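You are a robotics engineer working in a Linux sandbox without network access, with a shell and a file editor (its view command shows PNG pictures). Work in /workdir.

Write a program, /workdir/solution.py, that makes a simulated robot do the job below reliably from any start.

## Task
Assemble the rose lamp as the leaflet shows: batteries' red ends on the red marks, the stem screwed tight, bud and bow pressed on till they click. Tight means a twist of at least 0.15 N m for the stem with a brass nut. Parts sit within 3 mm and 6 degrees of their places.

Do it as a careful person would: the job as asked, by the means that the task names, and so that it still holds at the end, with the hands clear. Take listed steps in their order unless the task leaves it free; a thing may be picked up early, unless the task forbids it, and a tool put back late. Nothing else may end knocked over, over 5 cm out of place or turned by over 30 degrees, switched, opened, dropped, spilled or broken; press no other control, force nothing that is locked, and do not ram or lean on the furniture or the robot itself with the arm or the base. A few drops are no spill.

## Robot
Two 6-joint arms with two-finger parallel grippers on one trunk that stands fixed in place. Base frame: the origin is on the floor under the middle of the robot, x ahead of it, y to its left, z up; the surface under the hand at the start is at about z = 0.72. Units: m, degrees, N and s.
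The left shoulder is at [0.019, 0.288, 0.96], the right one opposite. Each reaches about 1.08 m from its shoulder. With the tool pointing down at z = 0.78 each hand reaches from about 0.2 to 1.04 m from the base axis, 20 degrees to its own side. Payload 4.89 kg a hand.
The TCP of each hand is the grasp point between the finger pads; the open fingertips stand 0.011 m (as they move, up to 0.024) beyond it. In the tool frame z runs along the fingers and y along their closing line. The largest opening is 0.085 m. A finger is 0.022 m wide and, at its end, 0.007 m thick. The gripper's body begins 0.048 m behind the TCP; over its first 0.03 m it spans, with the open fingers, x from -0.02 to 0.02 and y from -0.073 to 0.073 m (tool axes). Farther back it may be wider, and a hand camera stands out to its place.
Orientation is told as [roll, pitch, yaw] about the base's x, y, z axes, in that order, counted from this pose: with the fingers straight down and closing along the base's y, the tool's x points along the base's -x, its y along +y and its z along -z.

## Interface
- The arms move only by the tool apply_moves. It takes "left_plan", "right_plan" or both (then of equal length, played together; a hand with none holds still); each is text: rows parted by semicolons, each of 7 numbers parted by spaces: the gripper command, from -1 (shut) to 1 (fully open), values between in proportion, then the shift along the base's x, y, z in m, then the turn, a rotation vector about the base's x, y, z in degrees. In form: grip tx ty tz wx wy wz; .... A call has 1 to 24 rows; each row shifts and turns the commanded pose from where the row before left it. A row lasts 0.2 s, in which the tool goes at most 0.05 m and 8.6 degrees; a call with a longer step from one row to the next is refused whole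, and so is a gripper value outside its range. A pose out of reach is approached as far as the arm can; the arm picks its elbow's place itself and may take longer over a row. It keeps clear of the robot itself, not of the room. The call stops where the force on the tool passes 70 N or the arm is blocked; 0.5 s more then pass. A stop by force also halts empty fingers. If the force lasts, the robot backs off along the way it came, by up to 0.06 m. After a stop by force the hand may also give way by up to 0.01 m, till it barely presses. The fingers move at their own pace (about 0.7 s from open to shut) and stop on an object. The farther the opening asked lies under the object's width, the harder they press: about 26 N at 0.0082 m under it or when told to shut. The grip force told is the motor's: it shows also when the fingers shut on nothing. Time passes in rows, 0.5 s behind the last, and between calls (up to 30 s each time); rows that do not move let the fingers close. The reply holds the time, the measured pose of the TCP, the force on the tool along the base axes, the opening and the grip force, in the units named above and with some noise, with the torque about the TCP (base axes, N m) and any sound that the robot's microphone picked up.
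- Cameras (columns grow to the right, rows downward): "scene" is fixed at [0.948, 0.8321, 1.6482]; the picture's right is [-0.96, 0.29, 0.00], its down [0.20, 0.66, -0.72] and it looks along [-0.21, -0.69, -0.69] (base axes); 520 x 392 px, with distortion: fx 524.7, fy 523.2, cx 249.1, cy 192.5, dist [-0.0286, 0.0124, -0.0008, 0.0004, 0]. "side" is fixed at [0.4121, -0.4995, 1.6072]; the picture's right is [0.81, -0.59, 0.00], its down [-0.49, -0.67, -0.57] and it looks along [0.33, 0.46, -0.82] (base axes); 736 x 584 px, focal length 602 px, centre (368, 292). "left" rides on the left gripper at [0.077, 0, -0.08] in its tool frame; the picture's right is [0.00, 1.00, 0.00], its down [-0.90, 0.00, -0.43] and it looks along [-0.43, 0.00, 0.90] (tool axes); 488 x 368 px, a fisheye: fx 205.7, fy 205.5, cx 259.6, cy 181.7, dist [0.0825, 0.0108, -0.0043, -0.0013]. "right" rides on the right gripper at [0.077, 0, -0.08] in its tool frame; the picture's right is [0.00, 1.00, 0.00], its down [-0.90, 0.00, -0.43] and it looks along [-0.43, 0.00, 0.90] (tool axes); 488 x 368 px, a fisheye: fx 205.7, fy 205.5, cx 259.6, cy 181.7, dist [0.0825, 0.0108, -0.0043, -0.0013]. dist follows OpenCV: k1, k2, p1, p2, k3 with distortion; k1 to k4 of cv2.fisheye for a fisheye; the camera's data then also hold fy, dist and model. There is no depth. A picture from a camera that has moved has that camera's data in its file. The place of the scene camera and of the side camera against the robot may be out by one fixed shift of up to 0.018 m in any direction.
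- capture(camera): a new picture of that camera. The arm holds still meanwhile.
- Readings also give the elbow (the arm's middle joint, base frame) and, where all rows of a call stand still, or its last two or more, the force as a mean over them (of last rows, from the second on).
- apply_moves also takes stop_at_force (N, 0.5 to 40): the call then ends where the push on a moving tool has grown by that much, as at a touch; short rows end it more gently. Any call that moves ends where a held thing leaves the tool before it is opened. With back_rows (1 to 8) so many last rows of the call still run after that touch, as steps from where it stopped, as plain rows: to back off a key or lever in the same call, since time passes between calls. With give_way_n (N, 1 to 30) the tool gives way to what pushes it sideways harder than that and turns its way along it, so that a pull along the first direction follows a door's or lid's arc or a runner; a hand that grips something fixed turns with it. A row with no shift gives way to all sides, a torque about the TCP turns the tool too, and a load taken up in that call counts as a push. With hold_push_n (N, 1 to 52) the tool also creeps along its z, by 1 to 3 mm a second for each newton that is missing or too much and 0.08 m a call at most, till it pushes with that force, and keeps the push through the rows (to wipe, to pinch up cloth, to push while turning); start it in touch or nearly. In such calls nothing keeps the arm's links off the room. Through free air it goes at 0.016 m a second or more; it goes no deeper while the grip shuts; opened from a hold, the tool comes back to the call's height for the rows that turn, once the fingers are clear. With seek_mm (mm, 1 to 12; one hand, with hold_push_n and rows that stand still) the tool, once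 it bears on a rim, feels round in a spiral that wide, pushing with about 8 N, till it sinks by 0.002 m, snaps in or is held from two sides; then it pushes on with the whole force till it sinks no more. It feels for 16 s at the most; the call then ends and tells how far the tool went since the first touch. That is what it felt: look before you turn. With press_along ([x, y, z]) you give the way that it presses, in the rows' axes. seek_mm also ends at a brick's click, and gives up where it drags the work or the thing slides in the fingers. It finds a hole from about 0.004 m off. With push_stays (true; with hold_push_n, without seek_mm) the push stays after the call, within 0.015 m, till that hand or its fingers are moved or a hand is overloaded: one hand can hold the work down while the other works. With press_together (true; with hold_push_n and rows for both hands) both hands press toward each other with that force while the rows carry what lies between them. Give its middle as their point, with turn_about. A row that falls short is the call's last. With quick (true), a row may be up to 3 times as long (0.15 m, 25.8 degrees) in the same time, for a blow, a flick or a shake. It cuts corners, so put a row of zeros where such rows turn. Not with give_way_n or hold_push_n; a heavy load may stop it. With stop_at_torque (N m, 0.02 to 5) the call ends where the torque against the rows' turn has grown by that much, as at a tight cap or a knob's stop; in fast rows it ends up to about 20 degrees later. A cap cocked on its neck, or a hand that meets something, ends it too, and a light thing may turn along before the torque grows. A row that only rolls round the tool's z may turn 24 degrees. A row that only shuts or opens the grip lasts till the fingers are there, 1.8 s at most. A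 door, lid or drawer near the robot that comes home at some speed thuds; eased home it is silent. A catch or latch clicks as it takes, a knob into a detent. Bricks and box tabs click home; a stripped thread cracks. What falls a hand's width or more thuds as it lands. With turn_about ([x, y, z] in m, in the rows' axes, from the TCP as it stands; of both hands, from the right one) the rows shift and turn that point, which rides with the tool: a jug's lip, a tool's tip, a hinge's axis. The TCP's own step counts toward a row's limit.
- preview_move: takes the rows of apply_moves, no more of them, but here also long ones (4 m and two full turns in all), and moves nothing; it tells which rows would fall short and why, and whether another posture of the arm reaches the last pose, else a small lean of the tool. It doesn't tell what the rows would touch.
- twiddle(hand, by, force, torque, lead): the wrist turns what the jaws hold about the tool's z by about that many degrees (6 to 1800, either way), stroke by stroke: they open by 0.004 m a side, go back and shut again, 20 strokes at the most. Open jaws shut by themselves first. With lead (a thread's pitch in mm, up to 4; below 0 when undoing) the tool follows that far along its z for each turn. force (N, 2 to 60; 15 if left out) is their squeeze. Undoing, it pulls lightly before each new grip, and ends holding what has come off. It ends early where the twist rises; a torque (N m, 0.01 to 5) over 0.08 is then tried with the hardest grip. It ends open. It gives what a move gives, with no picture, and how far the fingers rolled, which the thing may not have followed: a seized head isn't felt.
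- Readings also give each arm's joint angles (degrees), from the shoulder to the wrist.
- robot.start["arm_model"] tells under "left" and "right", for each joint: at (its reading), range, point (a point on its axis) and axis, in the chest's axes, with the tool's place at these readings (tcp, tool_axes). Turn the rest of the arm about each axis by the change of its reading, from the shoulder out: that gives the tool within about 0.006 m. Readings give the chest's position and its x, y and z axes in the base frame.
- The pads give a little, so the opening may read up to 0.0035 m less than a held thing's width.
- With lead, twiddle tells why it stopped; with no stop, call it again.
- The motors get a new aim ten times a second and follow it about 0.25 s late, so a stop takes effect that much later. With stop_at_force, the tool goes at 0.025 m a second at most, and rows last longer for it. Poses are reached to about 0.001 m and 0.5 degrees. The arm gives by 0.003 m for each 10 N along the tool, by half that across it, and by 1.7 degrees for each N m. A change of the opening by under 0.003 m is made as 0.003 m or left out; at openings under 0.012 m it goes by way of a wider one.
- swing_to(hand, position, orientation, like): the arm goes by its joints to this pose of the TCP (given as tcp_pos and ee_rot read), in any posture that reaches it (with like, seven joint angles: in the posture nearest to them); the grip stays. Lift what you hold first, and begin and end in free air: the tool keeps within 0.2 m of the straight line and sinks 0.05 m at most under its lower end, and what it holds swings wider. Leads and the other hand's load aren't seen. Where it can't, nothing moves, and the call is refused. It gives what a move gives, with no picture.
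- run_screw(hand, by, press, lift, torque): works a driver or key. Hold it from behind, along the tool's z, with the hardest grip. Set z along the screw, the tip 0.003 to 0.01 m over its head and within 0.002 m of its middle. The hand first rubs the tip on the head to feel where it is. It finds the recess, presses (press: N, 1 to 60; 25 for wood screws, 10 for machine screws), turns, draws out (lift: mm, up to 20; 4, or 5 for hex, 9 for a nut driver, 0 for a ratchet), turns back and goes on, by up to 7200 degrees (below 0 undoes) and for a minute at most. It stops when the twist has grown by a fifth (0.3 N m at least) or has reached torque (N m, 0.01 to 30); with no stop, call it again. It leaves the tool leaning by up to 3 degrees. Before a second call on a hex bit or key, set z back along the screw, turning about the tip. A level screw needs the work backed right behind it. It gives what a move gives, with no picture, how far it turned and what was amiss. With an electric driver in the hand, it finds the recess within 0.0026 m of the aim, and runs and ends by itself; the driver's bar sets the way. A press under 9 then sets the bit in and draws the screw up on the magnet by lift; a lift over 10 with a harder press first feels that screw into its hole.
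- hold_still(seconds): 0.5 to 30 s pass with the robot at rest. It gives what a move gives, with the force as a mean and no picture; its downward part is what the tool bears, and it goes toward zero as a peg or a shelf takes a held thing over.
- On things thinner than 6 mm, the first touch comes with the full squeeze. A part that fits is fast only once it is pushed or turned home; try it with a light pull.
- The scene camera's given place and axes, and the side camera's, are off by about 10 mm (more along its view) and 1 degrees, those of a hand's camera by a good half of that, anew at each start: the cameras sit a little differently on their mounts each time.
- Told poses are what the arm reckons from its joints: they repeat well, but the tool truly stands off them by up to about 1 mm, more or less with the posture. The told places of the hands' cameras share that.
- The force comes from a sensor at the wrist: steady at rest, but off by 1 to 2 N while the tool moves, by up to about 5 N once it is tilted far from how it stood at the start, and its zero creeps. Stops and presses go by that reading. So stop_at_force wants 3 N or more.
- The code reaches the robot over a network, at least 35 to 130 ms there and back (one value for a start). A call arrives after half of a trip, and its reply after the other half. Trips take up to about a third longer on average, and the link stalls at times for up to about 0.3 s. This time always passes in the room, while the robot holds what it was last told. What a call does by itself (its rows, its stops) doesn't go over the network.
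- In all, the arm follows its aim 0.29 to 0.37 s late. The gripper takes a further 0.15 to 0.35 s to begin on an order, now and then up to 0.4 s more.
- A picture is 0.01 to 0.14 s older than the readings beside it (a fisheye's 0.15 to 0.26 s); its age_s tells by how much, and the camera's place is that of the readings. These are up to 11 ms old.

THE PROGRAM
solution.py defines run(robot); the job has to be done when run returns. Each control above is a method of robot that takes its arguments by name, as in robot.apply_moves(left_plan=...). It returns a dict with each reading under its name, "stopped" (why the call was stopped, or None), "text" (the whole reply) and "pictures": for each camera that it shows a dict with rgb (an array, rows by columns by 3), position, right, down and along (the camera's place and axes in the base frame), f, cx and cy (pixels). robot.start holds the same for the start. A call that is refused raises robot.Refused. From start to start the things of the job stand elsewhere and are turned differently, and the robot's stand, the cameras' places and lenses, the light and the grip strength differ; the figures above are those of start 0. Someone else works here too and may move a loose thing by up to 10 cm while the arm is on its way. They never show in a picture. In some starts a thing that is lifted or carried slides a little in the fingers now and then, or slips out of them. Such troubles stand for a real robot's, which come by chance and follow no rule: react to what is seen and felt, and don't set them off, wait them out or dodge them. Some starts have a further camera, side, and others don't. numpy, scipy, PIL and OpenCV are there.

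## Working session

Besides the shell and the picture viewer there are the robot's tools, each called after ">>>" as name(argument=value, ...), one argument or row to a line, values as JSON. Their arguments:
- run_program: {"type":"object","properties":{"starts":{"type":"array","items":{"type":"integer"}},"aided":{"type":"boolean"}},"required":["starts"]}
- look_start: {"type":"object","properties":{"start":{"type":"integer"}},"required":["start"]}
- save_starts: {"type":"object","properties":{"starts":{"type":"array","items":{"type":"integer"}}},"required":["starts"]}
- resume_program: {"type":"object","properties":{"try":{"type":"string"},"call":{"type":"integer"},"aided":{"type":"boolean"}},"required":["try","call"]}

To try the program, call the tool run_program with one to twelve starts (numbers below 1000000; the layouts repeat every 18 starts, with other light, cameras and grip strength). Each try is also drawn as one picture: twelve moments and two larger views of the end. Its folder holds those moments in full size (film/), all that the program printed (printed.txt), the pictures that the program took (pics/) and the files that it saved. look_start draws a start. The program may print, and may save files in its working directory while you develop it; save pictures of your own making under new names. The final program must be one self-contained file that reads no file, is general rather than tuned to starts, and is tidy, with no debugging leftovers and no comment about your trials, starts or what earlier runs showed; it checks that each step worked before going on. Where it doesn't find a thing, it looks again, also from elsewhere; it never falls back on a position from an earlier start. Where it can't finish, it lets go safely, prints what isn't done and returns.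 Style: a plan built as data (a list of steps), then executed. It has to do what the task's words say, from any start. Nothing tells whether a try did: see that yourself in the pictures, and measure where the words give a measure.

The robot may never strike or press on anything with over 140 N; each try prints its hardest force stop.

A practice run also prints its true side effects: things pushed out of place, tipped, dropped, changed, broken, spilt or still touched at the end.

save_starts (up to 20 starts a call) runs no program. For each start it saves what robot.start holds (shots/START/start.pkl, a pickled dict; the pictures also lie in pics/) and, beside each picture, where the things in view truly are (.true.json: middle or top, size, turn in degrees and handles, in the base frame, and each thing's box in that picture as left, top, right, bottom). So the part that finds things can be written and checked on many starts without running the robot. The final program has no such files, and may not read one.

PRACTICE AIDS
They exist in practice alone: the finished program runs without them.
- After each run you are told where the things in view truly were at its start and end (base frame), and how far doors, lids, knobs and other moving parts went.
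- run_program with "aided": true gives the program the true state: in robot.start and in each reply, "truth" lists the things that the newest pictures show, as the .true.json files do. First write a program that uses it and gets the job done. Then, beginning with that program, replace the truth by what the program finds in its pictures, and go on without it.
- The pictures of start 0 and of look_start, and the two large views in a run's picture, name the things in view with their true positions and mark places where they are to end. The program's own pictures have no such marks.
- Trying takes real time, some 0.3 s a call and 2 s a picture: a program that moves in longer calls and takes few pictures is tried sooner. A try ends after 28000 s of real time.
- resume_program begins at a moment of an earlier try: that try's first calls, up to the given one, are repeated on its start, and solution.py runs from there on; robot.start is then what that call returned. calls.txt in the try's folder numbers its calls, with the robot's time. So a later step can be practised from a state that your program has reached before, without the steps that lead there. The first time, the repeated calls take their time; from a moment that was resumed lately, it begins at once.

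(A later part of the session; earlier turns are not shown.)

View /workdir/v/a.png

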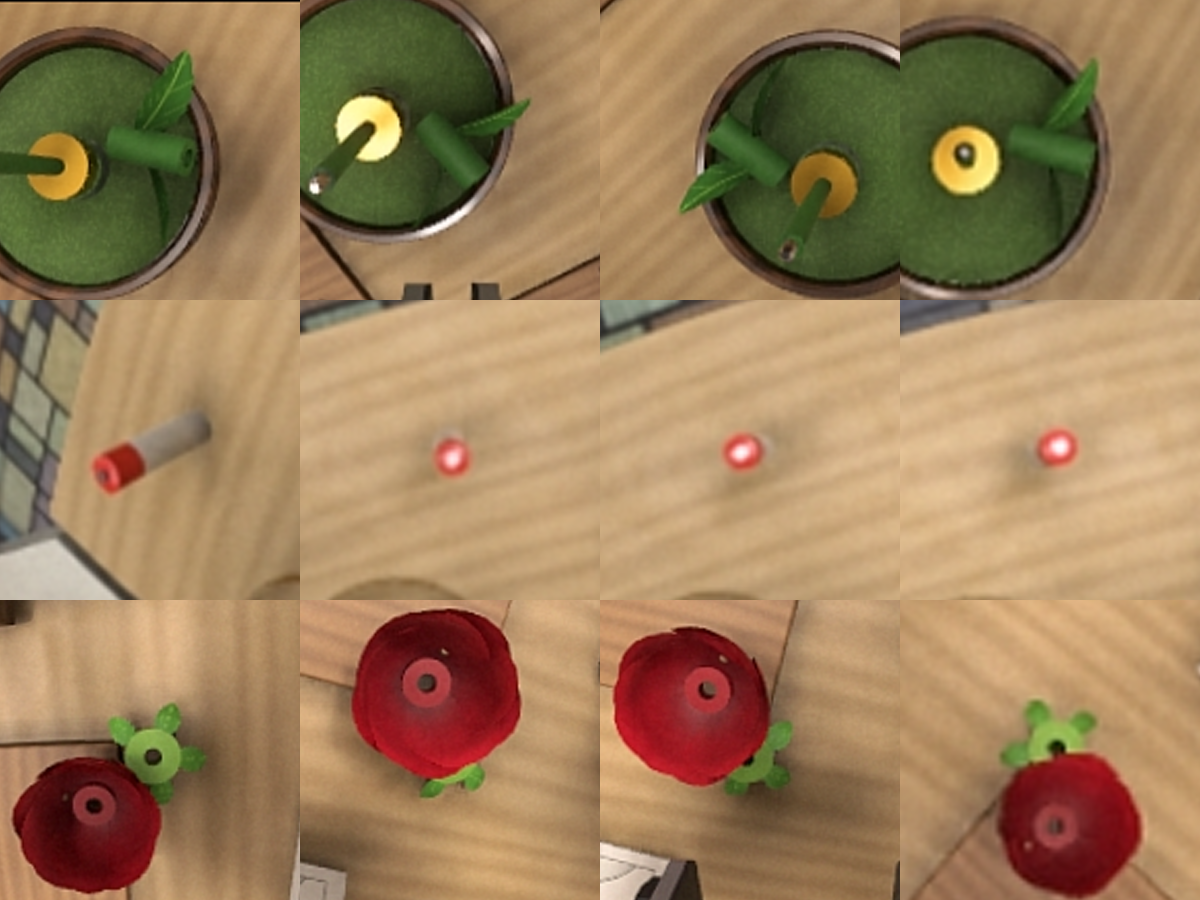

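```bash
cd /workdir; ls; wc -l src/*; cat mk; cat src/10* src/15* src/20*
```

```text
__pycache__
dev
dtr
keep
mk
mont.py
pics
py
runs
sh.py
shots
solution.py
src
start0
tl
tr.py
v
  179 src/10_geometry.py
   49 src/15_hand.py
  198 src/20_vision.py
  127 src/25_parts.py
   94 src/30_fit.py
  140 src/35_find.py
  241 src/40_table.py
  151 src/50_arm.py
  354 src/60_shop.py
  306 src/70_steps.py
 1839 total
#!/bin/bash
cd /workdir; cat src/*.py > solution.py; [ "$1" = final ] || cat dev/trace.py $@ >> solution.py; python -m py_compile solution.py
"""Assembles the rose lamp.

Both hand cameras survey the table. Every part is then found by fitting its shape to the
pictures, stood up within reach of the right hand if need be, set on the lamp, pressed
home and gauged by touch. The order of work is the list PLAN at the end of this file.

Lengths are in metres (millimetres where a name or a comment says so), angles in degrees.
A pose is a 4 x 4 matrix; a part's own frame lies in the middle of its foot, z up.
"""
import itertools
import re
from contextlib import suppress
from dataclasses import dataclass
from functools import cached_property

import cv2
import numpy as np
from scipy.optimize import least_squares, minimize
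from scipy.spatial.transform import Rotation

MM = 0.001
TABLE = 0.72
UP = np.array([0.0, 0.0, 1.0])
DOWN = np.diag([-1.0, 1.0, -1.0])
FULL_OPENING = 0.085


class Setback(Exception):
    """An attempt failed and may be made again."""


class NoWay(Setback):
    """The arm cannot get there; it has not moved."""


# A picture that makes no sense can also upset the reckoning; that is a failed attempt, too.
TROUBLES = (Setback, ValueError, LookupError, cv2.error)


# ---------------------------------------------------------------- geometry

def unit(vectors):
    return vectors / (np.linalg.norm(vectors, axis=-1, keepdims=True) + 1e-12)


def turn(vector):
    return Rotation.from_rotvec(np.array(vector, float), degrees=True).as_matrix()


def turn_between(first, second):
    return Rotation.from_matrix(second[:3, :3] @ first[:3, :3].T).as_rotvec(degrees=True)


def frame(place=(0, 0, 0), axes=np.eye(3)):
    pose = np.eye(4)
    pose[:3, :3], pose[:3, 3] = axes, place
    return pose


def spun(angle):
    return frame(axes=turn(UP * angle))


def pitched(angle):
    return frame(axes=turn([0, angle, 0]))


def shifted(pose, shift):
    return frame(shift) @ pose


def moved(poses, points):
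    """The points, carried along by one pose or by each of many."""
    return points @ np.swapaxes(poses[..., :3, :3], -1, -2) + poses[..., None, :3, 3]


def tilt(pose):
    return np.degrees(np.arccos(np.clip(pose[..., 2, 2], -1, 1)))


def bearing(vector):
    return np.degrees(np.arctan2(vector[1], vector[0]))


def levelled(pose):
    """The pose with its z turned straight up or straight down, whichever is nearer."""
    axis, angle = unit(np.cross(pose[:3, 2], UP)), (tilt(pose) + 90) % 180 - 90
    return frame(pose[:3, 3], turn(axis * angle) @ pose[:3, :3])


def gap(first, second):
    return np.linalg.norm(first[:3, 3] - second[:3, 3])


def level_gap(first, second):
    return np.linalg.norm(first[:2, 3] - second[:2, 3])


def ring(radius, count):
    angles = np.linspace(0, 2 * np.pi, count, endpoint=False)
    return radius * np.c_[np.cos(angles), np.sin(angles), np.zeros(count)]


def lattice(xs, ys, zs):
    return np.stack(np.meshgrid(xs, ys, zs, indexing="ij"), -1).reshape(-1, 3).astype(float)


def spiral(step, rounds):
    """Level offsets, from the middle outward."""
    return np.vstack([ring(step * i, max(6 * i, 1)) for i in range(rounds + 1)])


SPINS = np.array([spun(angle) for angle in range(0, 360, 15)])


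# ---------------------------------------------------------------- the robot's build

SHOULDER = np.array([0.06, -0.42, 0.96])
MIRROR = {"right": np.array([1.0, 1.0, 1.0]), "left": np.array([1.0, -1.0, 1.0])}
LONGEST_SPAN = 0.806
CAMERA, CAMERA_AXIS = np.array([0.077, 0, -0.08]), np.array([-0.43, 0, 0.9])


def tip_reach(opening):
    """How far the fingertips stand beyond the TCP."""
    return np.sqrt(0.0575 ** 2 - (opening / 2 - 0.0055) ** 2) - 0.033


class Posture:
    """Where an arm's wrist joints and forearm are, for many tool poses at once."""

    def __init__(self, side, poses):
        mirror = MIRROR[side]
        x, z, tcp = (poses[..., :3, i] * mirror for i in (0, 2, 3))
        wrist = tcp - 0.242 * z
        dx, dy = np.moveaxis(wrist - SHOULDER, -1, 0)[:2]
        pan = np.arctan2(dy, dx) - np.arcsin(0.134 / np.maximum(np.hypot(dx, dy), 0.135))
        across = np.stack([-np.sin(pan), np.cos(pan), 0 * pan], -1)
        back = unit(np.cross(across, z))
        bend = wrist + 0.1 * back
        forearm = bend - 0.134 * across
        self.span = np.linalg.norm(forearm - SHOULDER, axis=-1)
        self.inward = unit((SHOULDER - forearm) * [1, 1, 0]) * mirror
        roll = np.arctan2((np.cross(back, x) * z).sum(-1), (back * x).sum(-1))
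        self.roll = np.degrees(roll) * mirror[1]
        self.reachable = ((self.span > 0.25) & (self.span < LONGEST_SPAN + 0.004)
                          & (abs(self.roll) < 166) & (abs((z * across).sum(-1)) < 0.9))
        joints = [wrist, bend, (bend + forearm) / 2, forearm - 0.02 * across]
        joints += [forearm + share * (SHOULDER - forearm) for share in (0.1, 0.2, 0.3, 0.4)]
        self.joints = np.stack(joints, -2) * mirror


def within_reach(side, pose):
    """The pose, drawn toward the shoulder as far as it must be."""
    for _ in range(3):
        posture = Posture(side, pose)
        pose = shifted(pose, posture.inward * max(posture.span - LONGEST_SPAN, 0))
    return pose


def climb(side, pose, level):
    """Poses from this one up to a level, as straight as the arm's reach allows."""
    height = max(level - pose[2, 3], 0)
    lifts = np.linspace(0, height, int(height / 0.024) + 2)[1:]
    return [pose] + [within_reach(side, shifted(pose, UP * lift)) for lift in lifts if lift]


def sweep(side, start, goal):
    """Poses from start to goal that keep the wrist's last joint inside its range."""
    first, last = Posture(side, np.array([start, goal])).roll
    lean = np.cross(start[:3, 2], goal[:3, 2])
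    lean = unit(lean) * np.degrees(np.arctan2(np.linalg.norm(lean), start[:3, 2] @ goal[:3, 2]))
    count = int(max(gap(start, goal) / 0.024, (abs(last - first) + np.linalg.norm(lean)) / 7)) + 1
    poses = []
    for share in np.arange(1, count) / count:
        place = start[:3, 3] + share * (goal[:3, 3] - start[:3, 3])
        pose = within_reach(side, frame(place, turn(lean * share) @ start[:3, :3]))
        poses.append(pose @ spun(first + share * (last - first) - Posture(side, pose).roll))
    return poses + [goal]


def hand_pieces(opening):
    """The gripper as convex blocks in the tool frame, each given by its eight corners."""
    y, tip = opening / 2 / MM, tip_reach(opening) / MM
    finger = [((-11, 11), (y, y + 7.5), tip), ((-11, 11), (y, y + 7.5), tip - 7),
              ((-11, 11), (y, y + 13), tip - 9), ((-11, 11), (y, y + 13), tip - 38),
              ((-15, 15), (y, y + 33), tip - 47), ((-20, 20), (7, 72), -68),
              ((-20, 20), (0, 72), -95)]
    body = [((-14, 14), (-20, 20), -48), ((-22, 22), (-38, 38), -80),
            ((-56, 22), (-38, 38), -82), ((-56, 38), (-38, 38), -98),
            ((-40, 40), (-40, 40), -200)]
    camera = [((63, 98), (-14, 14), -82), ((35, 98), (-14, 14), -118)]
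    fingers, rest = ([np.vstack([lattice(*low), lattice(*high)]) * MM
                      for cuts in limbs for low, high in zip(cuts, cuts[1:])]
                     for limbs in ([finger], [body, camera]))
    return fingers + [block * [1, -1, 1] for block in fingers] + rest


def dotted(block, spacing):
    """Points all over the faces of a block."""
    points = block.reshape(2, 2, 2, 3)
    for _ in range(3):
        count = int(np.linalg.norm(points[:, :, 1] - points[:, :, 0], axis=-1).max() / spacing) + 2
        points = np.linspace(points[:, :, 0], points[:, :, 1], count)
    inner = np.pad(np.ones(np.array(points.shape[:3]) - 2, bool), 1)
    return points[~inner]


def hand_points(opening):
    """Points on the fingers' ends, and on the rest of the hand."""
    ends, rest = [], []
    for block in hand_pieces(opening):
        slim = block[:, 0].max() < 0.012
        (ends if slim else rest).append(dotted(block, 0.005 if slim else 0.016))
    return np.vstack(ends), np.vstack(rest)


def dip(pitch):
    """By how many mm a pitched fingertip's corner lies below its middle."""
    return 11 * abs(np.sin(np.radians(pitch)))


def pinch(opening, height, pitch=0, bite=11):
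    """A tool pose in a part's frame. The fingertips stand at the height and reach past the
    part's axis by the bite. All in mm."""
    aside = np.copysign(1, pitch) * (11 * abs(np.cos(np.radians(pitch))) - bite)
    return (shifted(pitched(pitch), np.array([aside, 0, height]) * MM)
            @ frame(UP * tip_reach(opening * MM), DOWN))


# ---------------------------------------------------------------- pictures

# Each row bounds a colour from one side. It weighs red over green, green over blue and
# brightness (logarithms, counted from the table's own colour) and adds a constant.
COLOURS = {
    "green": [(-4, 1, 0, -1.1), (-8, 0, 0, -1.6), (0, 5, 0, 1)],
    "red": [(2.5, 0, 0, -1.3), (2, 5, 0, 1.2)],
    "reddish": [(4, 0, 0, -0.9)],
    "pink": [(2, -2.5, 0, -1.2), (4.2, 5, 0, 2.3)],
    "purple": [(-2.5, -3, 0, -1.3), (0, -4, 0, -1.7)],
    "gold": [(-3, 3, 0, -0.7), (8, 0, 0, 1.9)],
    "cream": [(-22, 11, 0.5, -0.9), (0, 8, 1, 1.6), (8, 0, 0, 2.1), (0, -8, 0, 2.4)],
    "white": [(-4, -5, 0, -1.2), (0, 0, 3, 1.8), (0, 6, 0, 2.8), (-8, 0, 0, 0)],
    "glare": [(0, 0, 8, -2.6), (-15, 0, 0, -1.4), (8, 0, 0, 2.4)],
    "dark": [(0.6, -0.6, -2, -0.9)],
    "brown": [(1.5, -4, -2, -0.9)],
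    "wood": [(12, 0, 0, 0.8), (-8, 0, 0, 1.7), (0, 8, 0, 1.2), (0, -8, 0, 1.5), (0, 0, 3, 2.1)],
    "shade": [(12, 0, 0, 0.8), (-12, 0, 0, 1.2), (0, 8, 0, 1.2), (0, -8, 0, 2), (0, 0, 3, 3.5)],
    "table": [(20, 0, 0, 1), (-25, 4, 0, 1), (0, 10, 0, 1.1), (0, -10, 0, 1.5), (0, 0, 3, 1.8)],
}
BURNT = 250


def pick(image, pixels):
    """The image's values at pixels given as rows by columns by 2."""
    return cv2.remap(image, pixels.astype(np.float32), None, cv2.INTER_LINEAR)


@dataclass(eq=False)
class Calibration:
    mount: np.ndarray       # the camera's true pose, seen from the pose that the robot tells
    wood: tuple             # the table's colour as this camera shows it
    doubts: tuple = (0.035,)    # how far from that a picture's own may lie, in turn


UNCALIBRATED = Calibration(np.eye(4), (0.2, 0.32, 5.0), (0.15, 0.1, 0.05, 0.04))


class View:
    """A picture from a hand's camera."""

    def __init__(self, picture, tool, opening, calibration):
        self.picture, self.tool, self.opening, self.calibration = picture, tool, opening, calibration
        axes = Rotation.from_matrix(np.c_[picture["right"], picture["down"], picture["along"]])
        self.pose = frame(picture["position"], axes.as_matrix()) @ calibration.mount
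        self.rgb = picture["rgb"]
        self.centre = np.array([picture["cx"], picture["cy"]]) - 0.5
        self.focal = np.array([picture["f"], picture["fy"]])
        self.lens = np.r_[np.array(picture["dist"])[::-1], 1]
        self.likenesses = {}
        self.clear = np.zeros(self.rgb.shape[:2], np.float32)
        cv2.circle(self.clear[3:-3, 3:-3], self.centre.astype(int), int(1.18 * picture["f"]), 1, -1)
        self.hide(hand_pieces(opening)[:-4], tool)

    def anew(self, calibration):
        return View(self.picture, self.tool, self.opening, calibration)

    def local(self, points):
        return (points - self.pose[:3, 3]) @ self.pose[:3, :3]

    def pixels(self, local):
        off_axis = np.hypot(local[..., :1], local[..., 1:2]) + 1e-12
        angle = np.minimum(np.arctan2(off_axis, local[..., 2:]), 1.5)
        spread = angle * np.polyval(self.lens, angle ** 2) / off_axis
        return self.centre + self.focal * local[..., :2] * spread

    def project(self, points):
        return self.pixels(self.local(points))

    def rays(self, pixels):
        """Directions of pixels in the camera's own frame."""
        flat = (pixels - self.centre) / self.focal
        angles = np.linspace(0, 1.5, 300)
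        angle = np.interp(np.hypot(*flat.T), angles * np.polyval(self.lens, angles ** 2), angles)
        return np.c_[unit(flat) * np.sin(angle)[:, None], np.cos(angle)]

    def hide(self, blocks, pose):
        for block in blocks:
            corners = self.project(moved(pose, block)).astype(np.int32)
            hull = cv2.convexHull(corners)
            cv2.fillConvexPoly(self.clear, hull, 0)
            cv2.polylines(self.clear, [hull], True, 0, 6)

    @cached_property
    def logs(self):
        logs = np.log(self.rgb + np.float32(6))
        return np.dstack([-np.diff(logs), logs[..., 1]])

    @cached_property
    def wood(self):
        """The table's own colour in this picture."""
        red, wood = self.rgb[::3, ::3, 0], self.calibration.wood
        lit = cv2.blur(self.logs, (3, 3))[::3, ::3][(red > 64) & (red < BURNT)]
        for radius in self.calibration.doubts:
            near = lit[np.hypot(*(lit - wood)[:, :2].T) < radius]
            wood = np.median(near, axis=0) if len(near) > 50 else wood
        return wood

    @cached_property
    def tones(self):
        """Colours counted from the table's. Burnt-out wood gets its red back; what is burnt
        out and paler than wood counts as very bright."""
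        red, green, bright = np.moveaxis(self.logs - self.wood, -1, 0)
        burnt, blue = self.rgb >= BURNT, bright - green
        wooden = (abs(green) < 0.08) & (burnt[..., 0] | (abs(red) < 0.04))
        pale = blue > np.percentile(np.r_[blue[wooden], 0], 75) + 0.15
        red[burnt[..., 0] & ~pale & (red < 0)] = 0
        bright[burnt[..., 1] & pale] += 0.3
        return np.dstack([red, green, bright, np.ones(red.shape)]).astype(np.float32)

    def like(self, colour):
        """How much each pixel has this colour (or one of several), from 0 to 1."""
        if colour not in self.likenesses:
            margins = [(self.tones @ np.float32(COLOURS[name]).T).min(-1)
                       for name in colour.split(" or ")]
            self.likenesses[colour] = np.clip(0.5 + np.max(margins, axis=0), 0, 1)
        return self.likenesses[colour]

    def edges(self, inner, pixels, normals, reach):
        """How far along each normal the map `inner` steps down, and whether it does."""
        steps = np.arange(-reach - 1.5, reach + 1.51, 0.25)
        lines = pixels[:, None] + steps[:, None] * normals[:, None]
        level, rgb, steps = pick(inner, lines), np.float32(pick(self.rgb, lines)), steps[6:-6]
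        fall = np.clip(level[:, :-12] - level[:, 12:] - 0.2, 0, 0.4)
        strength = fall * np.linalg.norm(rgb[:, 9:-3] - rgb[:, 3:-9], axis=-1)
        best = steps[np.argmax(strength / (1 + (steps / reach) ** 2), axis=1)]
        weights = strength ** 2 * (abs(steps - best[:, None]) < 1.6) + 1e-9
        found = (weights.max(1) > 10) & (abs(best) < reach - 0.4)
        return weights @ steps / weights.sum(1), found


def nudge(values):
    """The pose that three shifts (mm) and three turns stand for."""
    return frame(values[:3] * MM, turn(values[3:6]))


def crossing(view, points, tangents):
    """Pixels of points on a line, and the line's normals in the picture."""
    pixels = view.project(points)
    return pixels, unit(view.project(points + 1e-4 * unit(tangents)) - pixels)[:, ::-1] * [1, -1]


def shared_features(views):
    """For spots that show in two pictures: the pictures' numbers and the two rays."""
    sift = cv2.SIFT_create(contrastThreshold=0.02, enable_precise_upscale=True)
    rays, looks, pairs = [], [], []
    for view in views:
        mask = cv2.erode(view.clear, np.ones((31, 31))).astype(np.uint8)
        spots, look = sift.detectAndCompute(view.rgb, mask)
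        small = [spot.size < 9 for spot in spots]
        rays.append(view.rays(cv2.KeyPoint_convert(spots))[small])
        looks.append(look[small])
    for i, j in itertools.combinations(range(len(views)), 2):
        for best, second in cv2.BFMatcher().knnMatch(looks[i], looks[j], 2):
            if best.distance < 0.72 * second.distance and gap(views[i].pose, views[j].pose) > 0.03:
                pairs.append((i, j, rays[i][best.queryIdx], rays[j][best.trainIdx]))
    return [np.array(column) for column in zip(*pairs)]


def pad_edges(view, mount, reach):
    """Points on the finger pads' outline (camera frame), where they show, and the normals."""
    y, tip = view.opening / 2 / MM, tip_reach(view.opening) / MM
    lines = np.array([[(-11, y, tip - 33), (-11, y, tip - 6)], [(-6, y, tip), (6, y, tip)],
                      [(9.2, y + 2, tip - 1.8), (9.2, y + 5.5, tip - 1.8)]]) * MM
    lines = moved(view.tool, np.vstack([lines, lines[:, ::-1] * [1, -1, 1]]))
    points = np.linspace(lines[:, 0], lines[:, 1], 8).reshape(-1, 3)
    tangents = np.tile(lines[:, 1] - lines[:, 0], (8, 1))
    pixels, normals = crossing(view.anew(Calibration(mount, view.wood)), points, tangents)
    offsets, found = view.edges(view.like("dark"), pixels, normals, reach)
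    return view.local(points)[found], (pixels + offsets[:, None] * normals)[found], normals[found]


def calibrate(views):
    """How the camera truly sits on its mount, from the room's parallax and the finger pads."""
    first, second, rays, other_rays = shared_features(views)
    told = np.array([view.pose for view in views])

    def parallax_errors(values):
        poses = told @ nudge(values)
        one = np.einsum("nij,nj->ni", poses[first, :3, :3], rays)
        other = np.einsum("nij,nj->ni", poses[second, :3, :3], other_rays)
        planes = np.cross(poses[second, :3, 3] - poses[first, :3, 3], [one, other])
        return views[0].focal[0] * (planes[0] * other).sum(1) / np.sqrt((planes ** 2).sum((0, 2)))

    def errors(values, kept, pads):
        local, pixels, normals = pads
        misses = views[0].pixels(moved(np.linalg.inv(nudge(values)), local)) - pixels
        swelling = values[6] * normals[:, 0] ** 2 + 0.2
        return np.r_[parallax_errors(values)[kept], (misses * normals).sum(1) + swelling]

    values = np.zeros(7)
    for reach in (24, 10, 5, 3, 3):
        pads = zip(*(pad_edges(view, nudge(values), reach) for view in views if view.opening > 0.08))
        given = abs(parallax_errors(values)) < reach / 2, [np.vstack(column) for column in pads]
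        values = least_squares(errors, values, args=given, loss="cauchy", f_scale=reach / 12).x
    return Calibration(nudge(values), np.median([view.wood for view in views], axis=0))
```

```bash
cd /workdir; cat src/50* 
```

```text
# ---------------------------------------------------------------- the arms

@dataclass
class Load:
    part: Part
    hold: np.ndarray        # the part's pose in the tool frame
    seen: np.ndarray        # the same as the hand's camera showed it after the grip
    lean: float             # the tilt at which it can be set down
    width: float            # the opening at which it is held

    @property
    def points(self):
        return moved(self.hold, self.part.points)


class Arm:
    def __init__(self, robot, side, table):
        self.robot, self.side, self.table, self.readings = robot, side, table, robot.start
        self.shoulder = SHOULDER * MIRROR[side]
        self.grip, self.calibration = FULL_OPENING, UNCALIBRATED
        self.load, self.sounds = None, []

    def read(self, name):
        return np.array(self.readings[f"{self.side}_{name}"])

    @property
    def pose(self):
        axes = Rotation.from_euler("xyz", self.read("ee_rot"), degrees=True).as_matrix()
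        return frame(self.read("tcp_pos"), axes @ DOWN)

    @property
    def opening(self):
        return float(self.read("opening"))

    @property
    def points(self):
        """Points on the hand and on what it holds, in the tool frame."""
        return np.vstack([*hand_points(self.opening), *([self.load.points] if self.load else [])])

    def call(self, control, **arguments):
        """Works a control of the robot and tells why it stopped early, if it did."""
        try:
            self.readings = control(**arguments)
        except self.robot.Refused as refusal:
            raise Setback(f"the robot refused a move: {refusal}") from refusal
        self.sounds += re.findall(r"\w+", str(self.readings.get("heard") or ""))
        stopped = self.readings["stopped"]
        if self.load and ("left the tool" in str(stopped) or self.opening < 0.6 * self.load.width):
            raise Setback(self.after_slip())
        return stopped

    def after_slip(self):
        """Lets the fingers shut on whatever is left between them; tells what has happened."""
        self.readings, load = self.robot.hold_still(seconds=2), self.load
        if self.opening < 0.002:
            self.release(0.004)
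            return f"the {load.part.name} slipped out of the fingers"
        # A part that has turned may stand farther out of the fingers.
        load.width, load.hold = self.opening, shifted(load.hold, UP * 0.008)
        return f"the {load.part.name} has turned in the fingers"

    def play(self, rows, **options):
        command = 2 * self.grip / FULL_OPENING - 1
        lines = [" ".join(f"{value:.6f}" for value in (command, *row)) for row in rows]
        for first in range(0, len(lines), 24):
            plan = {f"{self.side}_plan": "; ".join(lines[first:first + 24])}
            if stopped := self.call(self.robot.apply_moves, **plan, **options):
                return stopped
        return None

    def rows(self, poses, pace):
        rows = []
        for start, end in itertools.pairwise([self.pose, *poses]):
            step = np.r_[(end - start)[:3, 3], turn_between(start, end)]
            count = int(max(gap(start, end) / pace, np.linalg.norm(step[3:]) / 8.4)) + 1
            rows += [step / count] * count
        return rows

    def follow(self, poses, pace=0.025):
        if stopped := self.play(self.rows([*poses, poses[-1]], pace)):
            raise Setback(f"the {self.side} arm was stopped: {stopped}")

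    def settle(self, pose, pace=0.015):
        """Goes straight to a pose nearby and corrects what it missed it by."""
        for _ in range(3):
            if gap(self.pose, pose) > 0.0002 or abs(turn_between(self.pose, pose)).max() > 0.25:
                self.follow([pose], pace)

    def feel(self, pose, pace=0.001, force=4):
        """Creeps toward a pose; tells whether a touch ended the move."""
        return bool(self.play(self.rows([pose], pace), stop_at_force=force))

    def rise(self, height):
        goal = within_reach(self.side, shifted(self.pose, UP * height))
        for _ in range(2):
            if gap(self.pose, goal) > 0.001:
                self.follow([goal], 0.012)

    def open_to(self, opening):
        self.grip = min(opening, FULL_OPENING)
        self.play(np.zeros((1, 6)))

    def closes_on(self, width, play=0.0015):
        """Shuts the fingers; opens them again unless they hold something of about this width."""
        before = self.grip
        self.open_to(0)
        if not (holds := 0.97 * width - 0.0037 < self.opening < 1.06 * width + play):
            self.open_to(before)
        return holds

    def unload(self):
        load, self.load = self.load, None
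        self.table.note(load.part, self.pose @ load.hold)
        return load.part

    def release(self, slack):
        """Lets go. A gripper may leave out a small change, so it is asked till it has opened."""
        width = max(self.opening, self.unload().grip.width * MM)
        for extra in np.arange(0, 0.01, 0.0007):
            self.open_to(width + slack + extra)
            if self.opening > width + 0.002:
                return
        raise Setback("the fingers do not open")

    def look(self):
        self.call(self.robot.hold_still, seconds=0.5)
        picture = self.robot.capture(camera=self.side)["pictures"][self.side]
        return View(picture, self.pose, self.opening, self.calibration)

    def past_load(self, view):
        """The same picture without what the hand holds."""
        view = view.anew(self.calibration)
        if self.load:
            view.hide(self.load.part.blocks, view.tool @ self.load.hold)
        return view

    def effort(self, poses):
        """A cost for how far the wrist must roll to each pose."""
        return abs(Posture(self.side, poses).roll - Posture(self.side, self.pose).roll) / 400

    def twist(self, centre, samples):
        """The torque on the hand about the upright through a point, from now on."""
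        twists = []
        for _ in range(samples):
            if twists:
                self.call(self.robot.hold_still, seconds=0.5)
            lever = np.cross(self.read("tcp_pos") - centre, self.read("ft_force"))
            twists.append((self.read("moment") + lever)[2])
        return np.mean(twists)
```

```bash
cd /workdir; cat src/60*
```

```text
# ---------------------------------------------------------------- looking, moving and carrying

# Poses of the right hand as x, y, z, spin and pitch; the left hand mirrors them.
PARKED = (0.42, -0.5, 1.0, 0, 0)
LOOKOUTS = [(0.55, -0.45, 1.08, 0, 0), (0.8, -0.42, 1.04, -50, 0), (0.85, -0.25, 1.0, 60, 10),
            (0.7, -0.2, 1.0, 130, 10), (0.8, -0.05, 1.0, 10, 0), (0.64, -0.1, 1.0, -40, 10),
            (0.58, 0.12, 1.06, 20, 0)]
MEETING = (0.72, 0, 0.95)


@dataclass
class Grasp:
    arm: Arm
    pose: np.ndarray
    width: float
    opening: float
    rise: float             # how far above the pose the fingers are clear of the part
    lean: float             # the tilt at which the part can be set down
    direct: bool            # whether it can go straight onto the lamp


def side_grips(part, pose, grip):
    """Tool poses that grip the part, each with its width and pitch, a tilt to set the part
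    down at, whether the grip is true enough for mounting, and a cost."""
    lies = tilt(pose)
    stands, stances = lies < 1 and pose[2, 3] < TABLE + MM, grip.stances()
    if 30 < lies < 150:
        stances = [(spun(bearing(pose[2]) + angle), 0) for angle in (-15, 0, 15, 165, 180, 195)]
    pitches = (0, 10, 20, 30, 40, 50, 60, 80, 90, 105, 120, 135, 160, 180)
    for pitch, bite in itertools.product(np.union1d(pitches, np.negative(pitches)), grip.bites):
        slant = abs(pitch)
        lean = 0 if slant <= 60 else slant - 58 if lies > 120 and slant <= 135 else lies
        heights = np.add(grip.tips if slant <= grip.slant else grip.aslant, dip(pitch))
        if grip.foot and lies > 30:
            heights = [grip.foot - dip(pitch)] if slant >= 80 else []
        elif grip.aslant and lies > 120:
            heights = [part.height / MM - 2 - dip(pitch)]
        for (rank, height), (stance, skew) in itertools.product(enumerate(heights), stances):
            tool = pose @ stance @ pinch(grip.width, height, pitch, bite)
            if tilt(tool) > 118:
                cost = ((180 - tilt(tool)) ** 2 + (slant - lean) ** 2) / 45 ** 2 + lean / 20
                cost += 0.3 * rank + (abs(grip.bites[0] - bite) + abs(skew)) / 15
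                cost += 3 * (grip is part.spare)
                true = stands and grip is part.grip and bite == grip.bites[0] and not skew
                yield tool, grip.width * MM, slant, lean, true, cost


def end_grips(part, pose):
    """The same for the ends of a long part that lies close beside something."""
    axis, lean = (pose[:3, 0], 0) if part in BATTERIES else (pose[:3, 2], 90)
    if part.grip.length and abs(axis[2]) < 0.5:
        for spin, pitch, bite in itertools.product((90, 270), range(-30, 31, 10), (11, 6, 16, 2.5, 19.5)):
            tool = spun(bearing(axis) + spin) @ pinch(part.grip.length, dip(pitch) - 4.5, pitch, bite)
            cost = 1.5 + lean / 20 + (pitch / 25) ** 2 + ((11 - bite) / 8) ** 2
            yield shifted(tool, part.middle(pose)), part.grip.length * MM, 90, lean, False, cost


class Workshop:
    def __init__(self, robot):
        self.table, self.chance, self.failures = Table(), np.random.default_rng(0), 0
        self.failed_grasps = []
        self.arms = [Arm(robot, side, self.table) for side in ("left", "right")]

    def nearest(self, point):
        return min(self.arms, key=lambda arm: np.linalg.norm(arm.shoulder - point))

    def other(self, arm):
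        return next(other for other in self.arms if other is not arm)

    @property
    def fitter(self):
        """The arm that reaches the lamp best."""
        return self.nearest(self.table.places[BASE][:3, 3])

    def station(self, arm, x, y, z, spin, pitch):
        mirror = MIRROR[arm.side]
        pose = spun(spin * mirror[1]) @ pitched(pitch) @ frame(axes=DOWN)
        return within_reach(arm.side, shifted(pose, mirror * [x, y, z]))

    def park(self, arm):
        if gap(arm.pose, self.station(arm, *PARKED)) > 0.02:
            self.route(arm, self.station(arm, *PARKED))

    def route(self, arm, goal):
        """Goes up, across at the lowest free level, and down to the goal."""
        clearance, ends = Clearance(self.table), (arm.pose, goal)
        for level in np.arange(min(end[2, 3] for end in ends), 1.25, 0.015):
            up, down = (climb(arm.side, end, level) for end in ends)
            across = np.array([up[-1], *sweep(arm.side, up[-1], down[-1])])
            drawn_in = [pose for leg in (up, down) for pose in leg if level_gap(pose, leg[0]) > 0.004]
            if clearance.airy(arm, across).all() and clearance.clears(arm, drawn_in):
                return arm.follow([*up, *across, *down[::-1]])
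        raise NoWay(f"the {arm.side} arm has no free way")

    def travel(self, arm, goal):
        self.park(self.other(arm))
        self.route(arm, goal)

    def look_at(self, arm, point, nearer=0.0, aside=0.0):
        """A picture of the point from above, the camera so much nearer to the arm and aside."""
        inward = unit((arm.shoulder - point) * [1, 1, 0])
        pulls = lattice((-0.03, 0, 0.03, 0.06, 0.1, 0.15), (-0.04, 0, 0.04), np.arange(0.17, 0.46, 0.03))
        eyes = point + (pulls + [nearer, aside, 0]) @ [inward, np.cross(UP, inward), UP]
        attitudes = [turn([0, pitch, 0]) @ DOWN for pitch in (0, -20, 20)]
        if arm.load and tilt(arm.pose) > 155:
            attitudes = [arm.pose[:3, :3]]
        hands = np.concatenate([SPINS @ frame(axes=axes) @ frame(-CAMERA) for axes in attitudes])
        poses = np.concatenate([shifted(hands, eye) for eye in eyes])
        clearance, lines = Clearance(self.table), np.linspace(point, eyes, 30, axis=1)[:, 12:]
        hidden = Clearance(self.table, KIT).headroom(lines, 0.009) < 0
        costs = np.repeat(abs(pulls) @ [20, 25, 8] + 3 * hidden, len(hands))
        costs += arm.effort(poses) - tilt(poses) / 25
        if arm.load:
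            costs += widened(~self.table.top, 0.07)[tuple(cells(poses[:, :3, 3]).T)]
        rays = unit(moved(np.linalg.inv(poses), point[None])[:, 0] - CAMERA)
        shown = (rays @ CAMERA_AXIS > 0.82) & (rays[:, 0] > (-0.1 if arm.load else -0.55))
        for batch in np.array_split(poses[shown][np.argsort(costs[shown])], 60):
            for pose in batch[clearance.airy(arm, batch)]:
                with suppress(NoWay):
                    self.travel(arm, pose)
                    return arm.look()
        raise NoWay("there is no free place to look from")

    def inspect(self, arm, point):
        return [self.look_at(arm, point, *offset)
                for offset in ((0.005, 0.055), (0.065, 0), (0.005, -0.055))]

    def look_round(self):
        """Pictures of the whole table. The first ones also serve to calibrate the cameras."""
        views = []
        for arm in self.arms:
            own, again = [], arm.calibration is not UNCALIBRATED
            for lookout in LOOKOUTS:
                detour = again * self.chance.uniform(-1, 1, 5) * [0.02, 0.04, 0, 15, 0]
                self.travel(arm, self.station(arm, *lookout + detour))
                arm.open_to(FULL_OPENING)
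                own.append(arm.look())
            if not again:
                arm.calibration = calibrate(own)
            views += [view.anew(arm.calibration) for view in own]
        return views

    def survey(self):
        """Finds the loose parts and charts the rest of the table."""
        views, loose = self.look_round(), [part for part in KIT if part not in self.table.lamp]
        for part in loose:
            self.table.places.pop(part, None)
        for part in (BASE, *loose):
            self.table.search(views, part, np.ones(GROUND.shape[:2], bool))
        self.table.chart(views)

    def locate(self, part):
        """Finds a loose part from close by, and notes which of its neighbours have moved."""
        table = self.table
        if part not in table.places:
            self.survey()
        for doubt in (0, 0.03, 0.06, 0.1) if part in table.places else ():
            known = table.places[part]
            point, raised = part.focus(known), part.levels(known).min() - TABLE
            views = self.inspect(self.nearest(point), point)
            if not any(table.search(views, part, around(point, radius), level)
                       for radius, level in ((0.02, raised), (0.25, 0), (0.25, 0.027))):
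                break
            pose = table.places[part]
            score = np.median([agreement([view], part.pieces, pose) for view in views])
            if score > CONVINCING - doubt and np.linalg.norm(part.focus(pose) - point) < 0.02:
                return table.recheck(views, point)
        table.places.pop(part, None)
        raise Setback(f"the {part.name} was not found")

    def sight(self, arm):
        """Measures where the lamp is from straight above; gives the picture."""
        table = self.table
        for _ in range(4):
            known = table.places[BASE]
            view = self.look_at(arm, table.summit)
            if not table.track(arm.past_load(view)):
                table.search(self.inspect(arm, table.summit), BASE, around(known[:3, 3], 0.25))
            elif gap(known, table.places[BASE]) < 0.006:
                return view
        raise Setback("the lamp is not in sight")

    def stands(self, part, hold, lean, spots):
        """Tool poses that set the held part on one of the spots, and a cost for each."""
        tool = np.linalg.inv(hold)
        pose = part.grounded(frame(axes=turn(lean * unit(np.cross(UP, tool[:3, 2])))))
        pose = shifted(pose, -part.middle(pose) * [1, 1, 0])
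        poses = np.concatenate([shifted(SPINS @ pose @ tool, spot) for spot in spots])
        clearance = Clearance(self.table, [part])
        costs = np.repeat(0.06 * np.arange(len(spots)), len(SPINS))
        costs += 4 * (clearance.headroom(moved(poses @ hold, part.points), 0.006) < -MM)
        if lean > 30:
            # A lying part needs room for a hand that comes aslant from beyond its top.
            hand = shifted(spun(bearing(pose[:3, 2])) @ pitched(45), part.middle(pose) + UP * 0.03)
            hands = poses @ hold @ np.linalg.inv(pose) @ hand @ frame(axes=DOWN)
            room = clearance.costs(self.fitter.side, hands, 0.04, 0, 0.05)
            costs += np.minimum(room, 3) + (poses @ hold)[:, 0, 2]
        return poses, costs

    def choose_grasp(self, part, step=None):
        """The best grasp that takes the part to the step's seat or to a handier place, or None."""
        pose = self.table.places[part]
        grips = [*side_grips(part, pose, part.grip), *end_grips(part, pose)]
        grips += side_grips(part, pose, part.spare) if part.spare else []
        tools, widths, slants, leans, true, costs = map(np.array, zip(*grips))
        for failed in self.failed_grasps:
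            change = abs(np.linalg.inv(failed) @ tools) - np.eye(4)
            costs += 3 * np.exp(-(change ** 2).sum(1) @ [3, 3, 3, 2500])
        rise, clearance = min(np.ptp(part.levels(pose)), 0.07) + 0.012, Clearance(self.table, [part])
        spots = {arm: self.table.free_spots(part, pose[:3, 3], arm, self.fitter) for arm in self.arms}
        options = []
        for arm, width, slack in itertools.product(self.arms, set(widths), (0.016, 0.008, 0.004)):
            total = costs + clearance.costs(arm.side, tools, width, slack, rise) + 0.008 / slack
            for i in np.flatnonzero(np.isfinite(total) & (widths == width)):
                if step and true[i] and slants[i] <= step.slant * (arm is self.fitter):
                    options.append((total[i] + slants[i] / 10, arm, i, slack, True))
                options.append((total[i] + 3, arm, i, slack, False))
        for _, arm, i, slack, direct in sorted(options, key=lambda option: option[0])[:300]:
            hold = np.linalg.inv(tools[i]) @ pose
            if direct:
                way = step.way_in(self.table, arm, hold)
            else:
                stands = self.stands(part, hold, leans[i], spots[arm])
                way = clearance.easiest(arm, *stands, widths[i], 0.014, 0.07)
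            if way is not None:
                return Grasp(arm, tools[i], widths[i], widths[i] + slack, rise, leans[i], direct)
        return None

    def take(self, part, grasp):
        arm, pose = grasp.arm, self.table.places[part]
        arm.open_to(grasp.opening)
        self.hover(arm, grasp.pose, grasp.rise)
        self.failed_grasps.append(grasp.pose)
        if not self.table.shows(arm.look(), part, 0.3 - 0.03 * self.failures):
            raise Setback(f"the {part.name} has moved")
        if arm.feel(grasp.pose, 0.002, 5):
            if gap(arm.pose, grasp.pose) > 0.003:
                arm.rise(grasp.rise)
                raise Setback(f"something is in the way of the {part.name}")
            arm.follow([shifted(arm.pose, UP * 0.002)])
        if not arm.closes_on(grasp.width):
            arm.rise(grasp.rise)
            raise Setback(f"the fingers did not close well on the {part.name}")
        seen = fit([arm.look()], part.pieces, pose, SLIDING, (6, 4, 3, 3))
        arm.load = Load(part, *np.linalg.inv(arm.pose) @ [pose, seen], grasp.lean, arm.opening)
        del self.table.places[part], self.failed_grasps[-1]
        arm.rise(0.02)

    def hover(self, arm, pose, rise):
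        self.travel(arm, shifted(pose, UP * rise))
        arm.settle(shifted(pose, UP * rise))

    def put_down(self, arm):
        load = arm.load
        spots = self.table.free_spots(load.part, arm.pose[:3, 3], arm, self.fitter)
        poses, costs = self.stands(load.part, load.hold, load.lean, spots)
        pose = Clearance(self.table).easiest(arm, poses, costs, arm.opening, 0.014, 0.07)
        if pose is None:
            raise Setback(f"there is no room to set the {load.part.name} down")
        spot = np.array([*load.part.middle(pose @ load.hold)[:2], TABLE])
        self.table.tried_spots.append(spot)
        with suppress(NoWay):
            if not self.table.is_bare(arm.past_load(self.look_at(arm, spot)), spot):
                self.table.recheck([arm.past_load(view) for view in self.inspect(arm, spot)], spot)
                raise Setback(f"the spot for the {load.part.name} is taken")
        self.hover(arm, pose, 0.06)
        if not arm.feel(shifted(pose, UP * 0.012), 0.003, 5):
            arm.feel(shifted(pose, -UP * 0.01))
        if (arm.pose - pose)[2, 3] > 0.005 * len(self.table.tried_spots):
            arm.rise(0.04)
            raise Setback(f"something stands on the spot for the {load.part.name}")
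        arm.release(0.014)
        arm.rise(0.07)

    def hand_over(self, giver):
        """Passes a part that is held by its foot to the other hand, which takes it from its top."""
        taker, part, given = self.other(giver), giver.load.part, np.linalg.inv(giver.load.hold)
        width, taken = part.grip.width * MM, pinch(part.grip.width, part.grip.tips[-1])
        ways = unit(given[:3, 2] + [taken[:3, 2], -taken[:3, 2]])
        axes = Rotation.align_vectors([-UP, unit(taker.shoulder - giver.shoulder)], ways)[0].as_matrix()
        self.hover(giver, frame(MEETING, axes) @ given, 0)
        pose = giver.pose @ giver.load.hold
        tools = pose @ taken @ [spun(0), spun(180)]
        tool = tools[abs(Posture(taker.side, tools).roll).argmin()]
        taker.open_to(width + 0.02)
        self.route(taker, tool @ frame(-UP * 0.05))
        taker.feel(tool, 0.002, 5)
        if gap(taker.pose, tool) > 0.006 or not taker.closes_on(width, 0.01):
            taker.follow([tool @ frame(-UP * 0.05)])
            raise Setback(f"the {part.name} could not be handed over")
        hold = np.linalg.inv(taker.pose) @ pose
        giver.release(0.008)
        taker.load = Load(part, hold, hold, 0, taker.opening)
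        del self.table.places[part]
        giver.follow([giver.pose @ frame(-UP * 0.06)], 0.012)
        return taker

    def make_room(self, part):
        """Moves a loose neighbour out of the part's way; tells whether it did."""
        for other in self.table.neighbours(part):
            self.locate(other)
            if grasp := self.choose_grasp(other):
                self.table.tried_spots.append(self.table.places[other][:3, 3])
                self.take(other, grasp)
                self.put_down(grasp.arm)
                return True
        return False

    def fetch(self, step):
        """Gets the step's part into a hand that can mount it; gives that arm."""
        part = step.part
        for _ in range(4):
            self.locate(part)
            grasp = self.choose_grasp(part, step)
            if (not grasp or len(self.failed_grasps) > 2) and self.make_room(part):
                self.failed_grasps.clear()
                continue
            if not grasp:
                raise Setback(f"no hand can get at the {part.name}")
            self.take(part, grasp)
            arm = grasp.arm
            if grasp.direct:
                return arm
            if part.grip.foot and 30 < tilt(grasp.pose @ arm.load.hold) < 120:
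                with suppress(NoWay):
                    arm = self.hand_over(arm)
            self.put_down(arm)
        raise Setback(f"the {part.name} could not be stood up within reach")

    def free_hands(self):
        """Sets down whatever is held: on a free spot, or else on what lies below it."""
        for arm in self.arms:
            for _ in range(6):
                with suppress(*TROUBLES):
                    if arm.load:
                        self.put_down(arm)
            with suppress(Setback):
                if arm.load:
                    arm.feel(shifted(arm.pose, UP * (TABLE - arm.pose[2, 3])), 0.003)
                    arm.release(0.014)
                    arm.rise(0.07)

    def carry_out(self, step):
        self.failed_grasps, self.table.tried_spots = [], []
        for self.failures in range(ATTEMPTS):
            try:
                step.do(self)
                return True
            except TROUBLES as setback:
                print(f"Setback at '{step.words}': {setback}.")
                self.free_hands()
        return False
```

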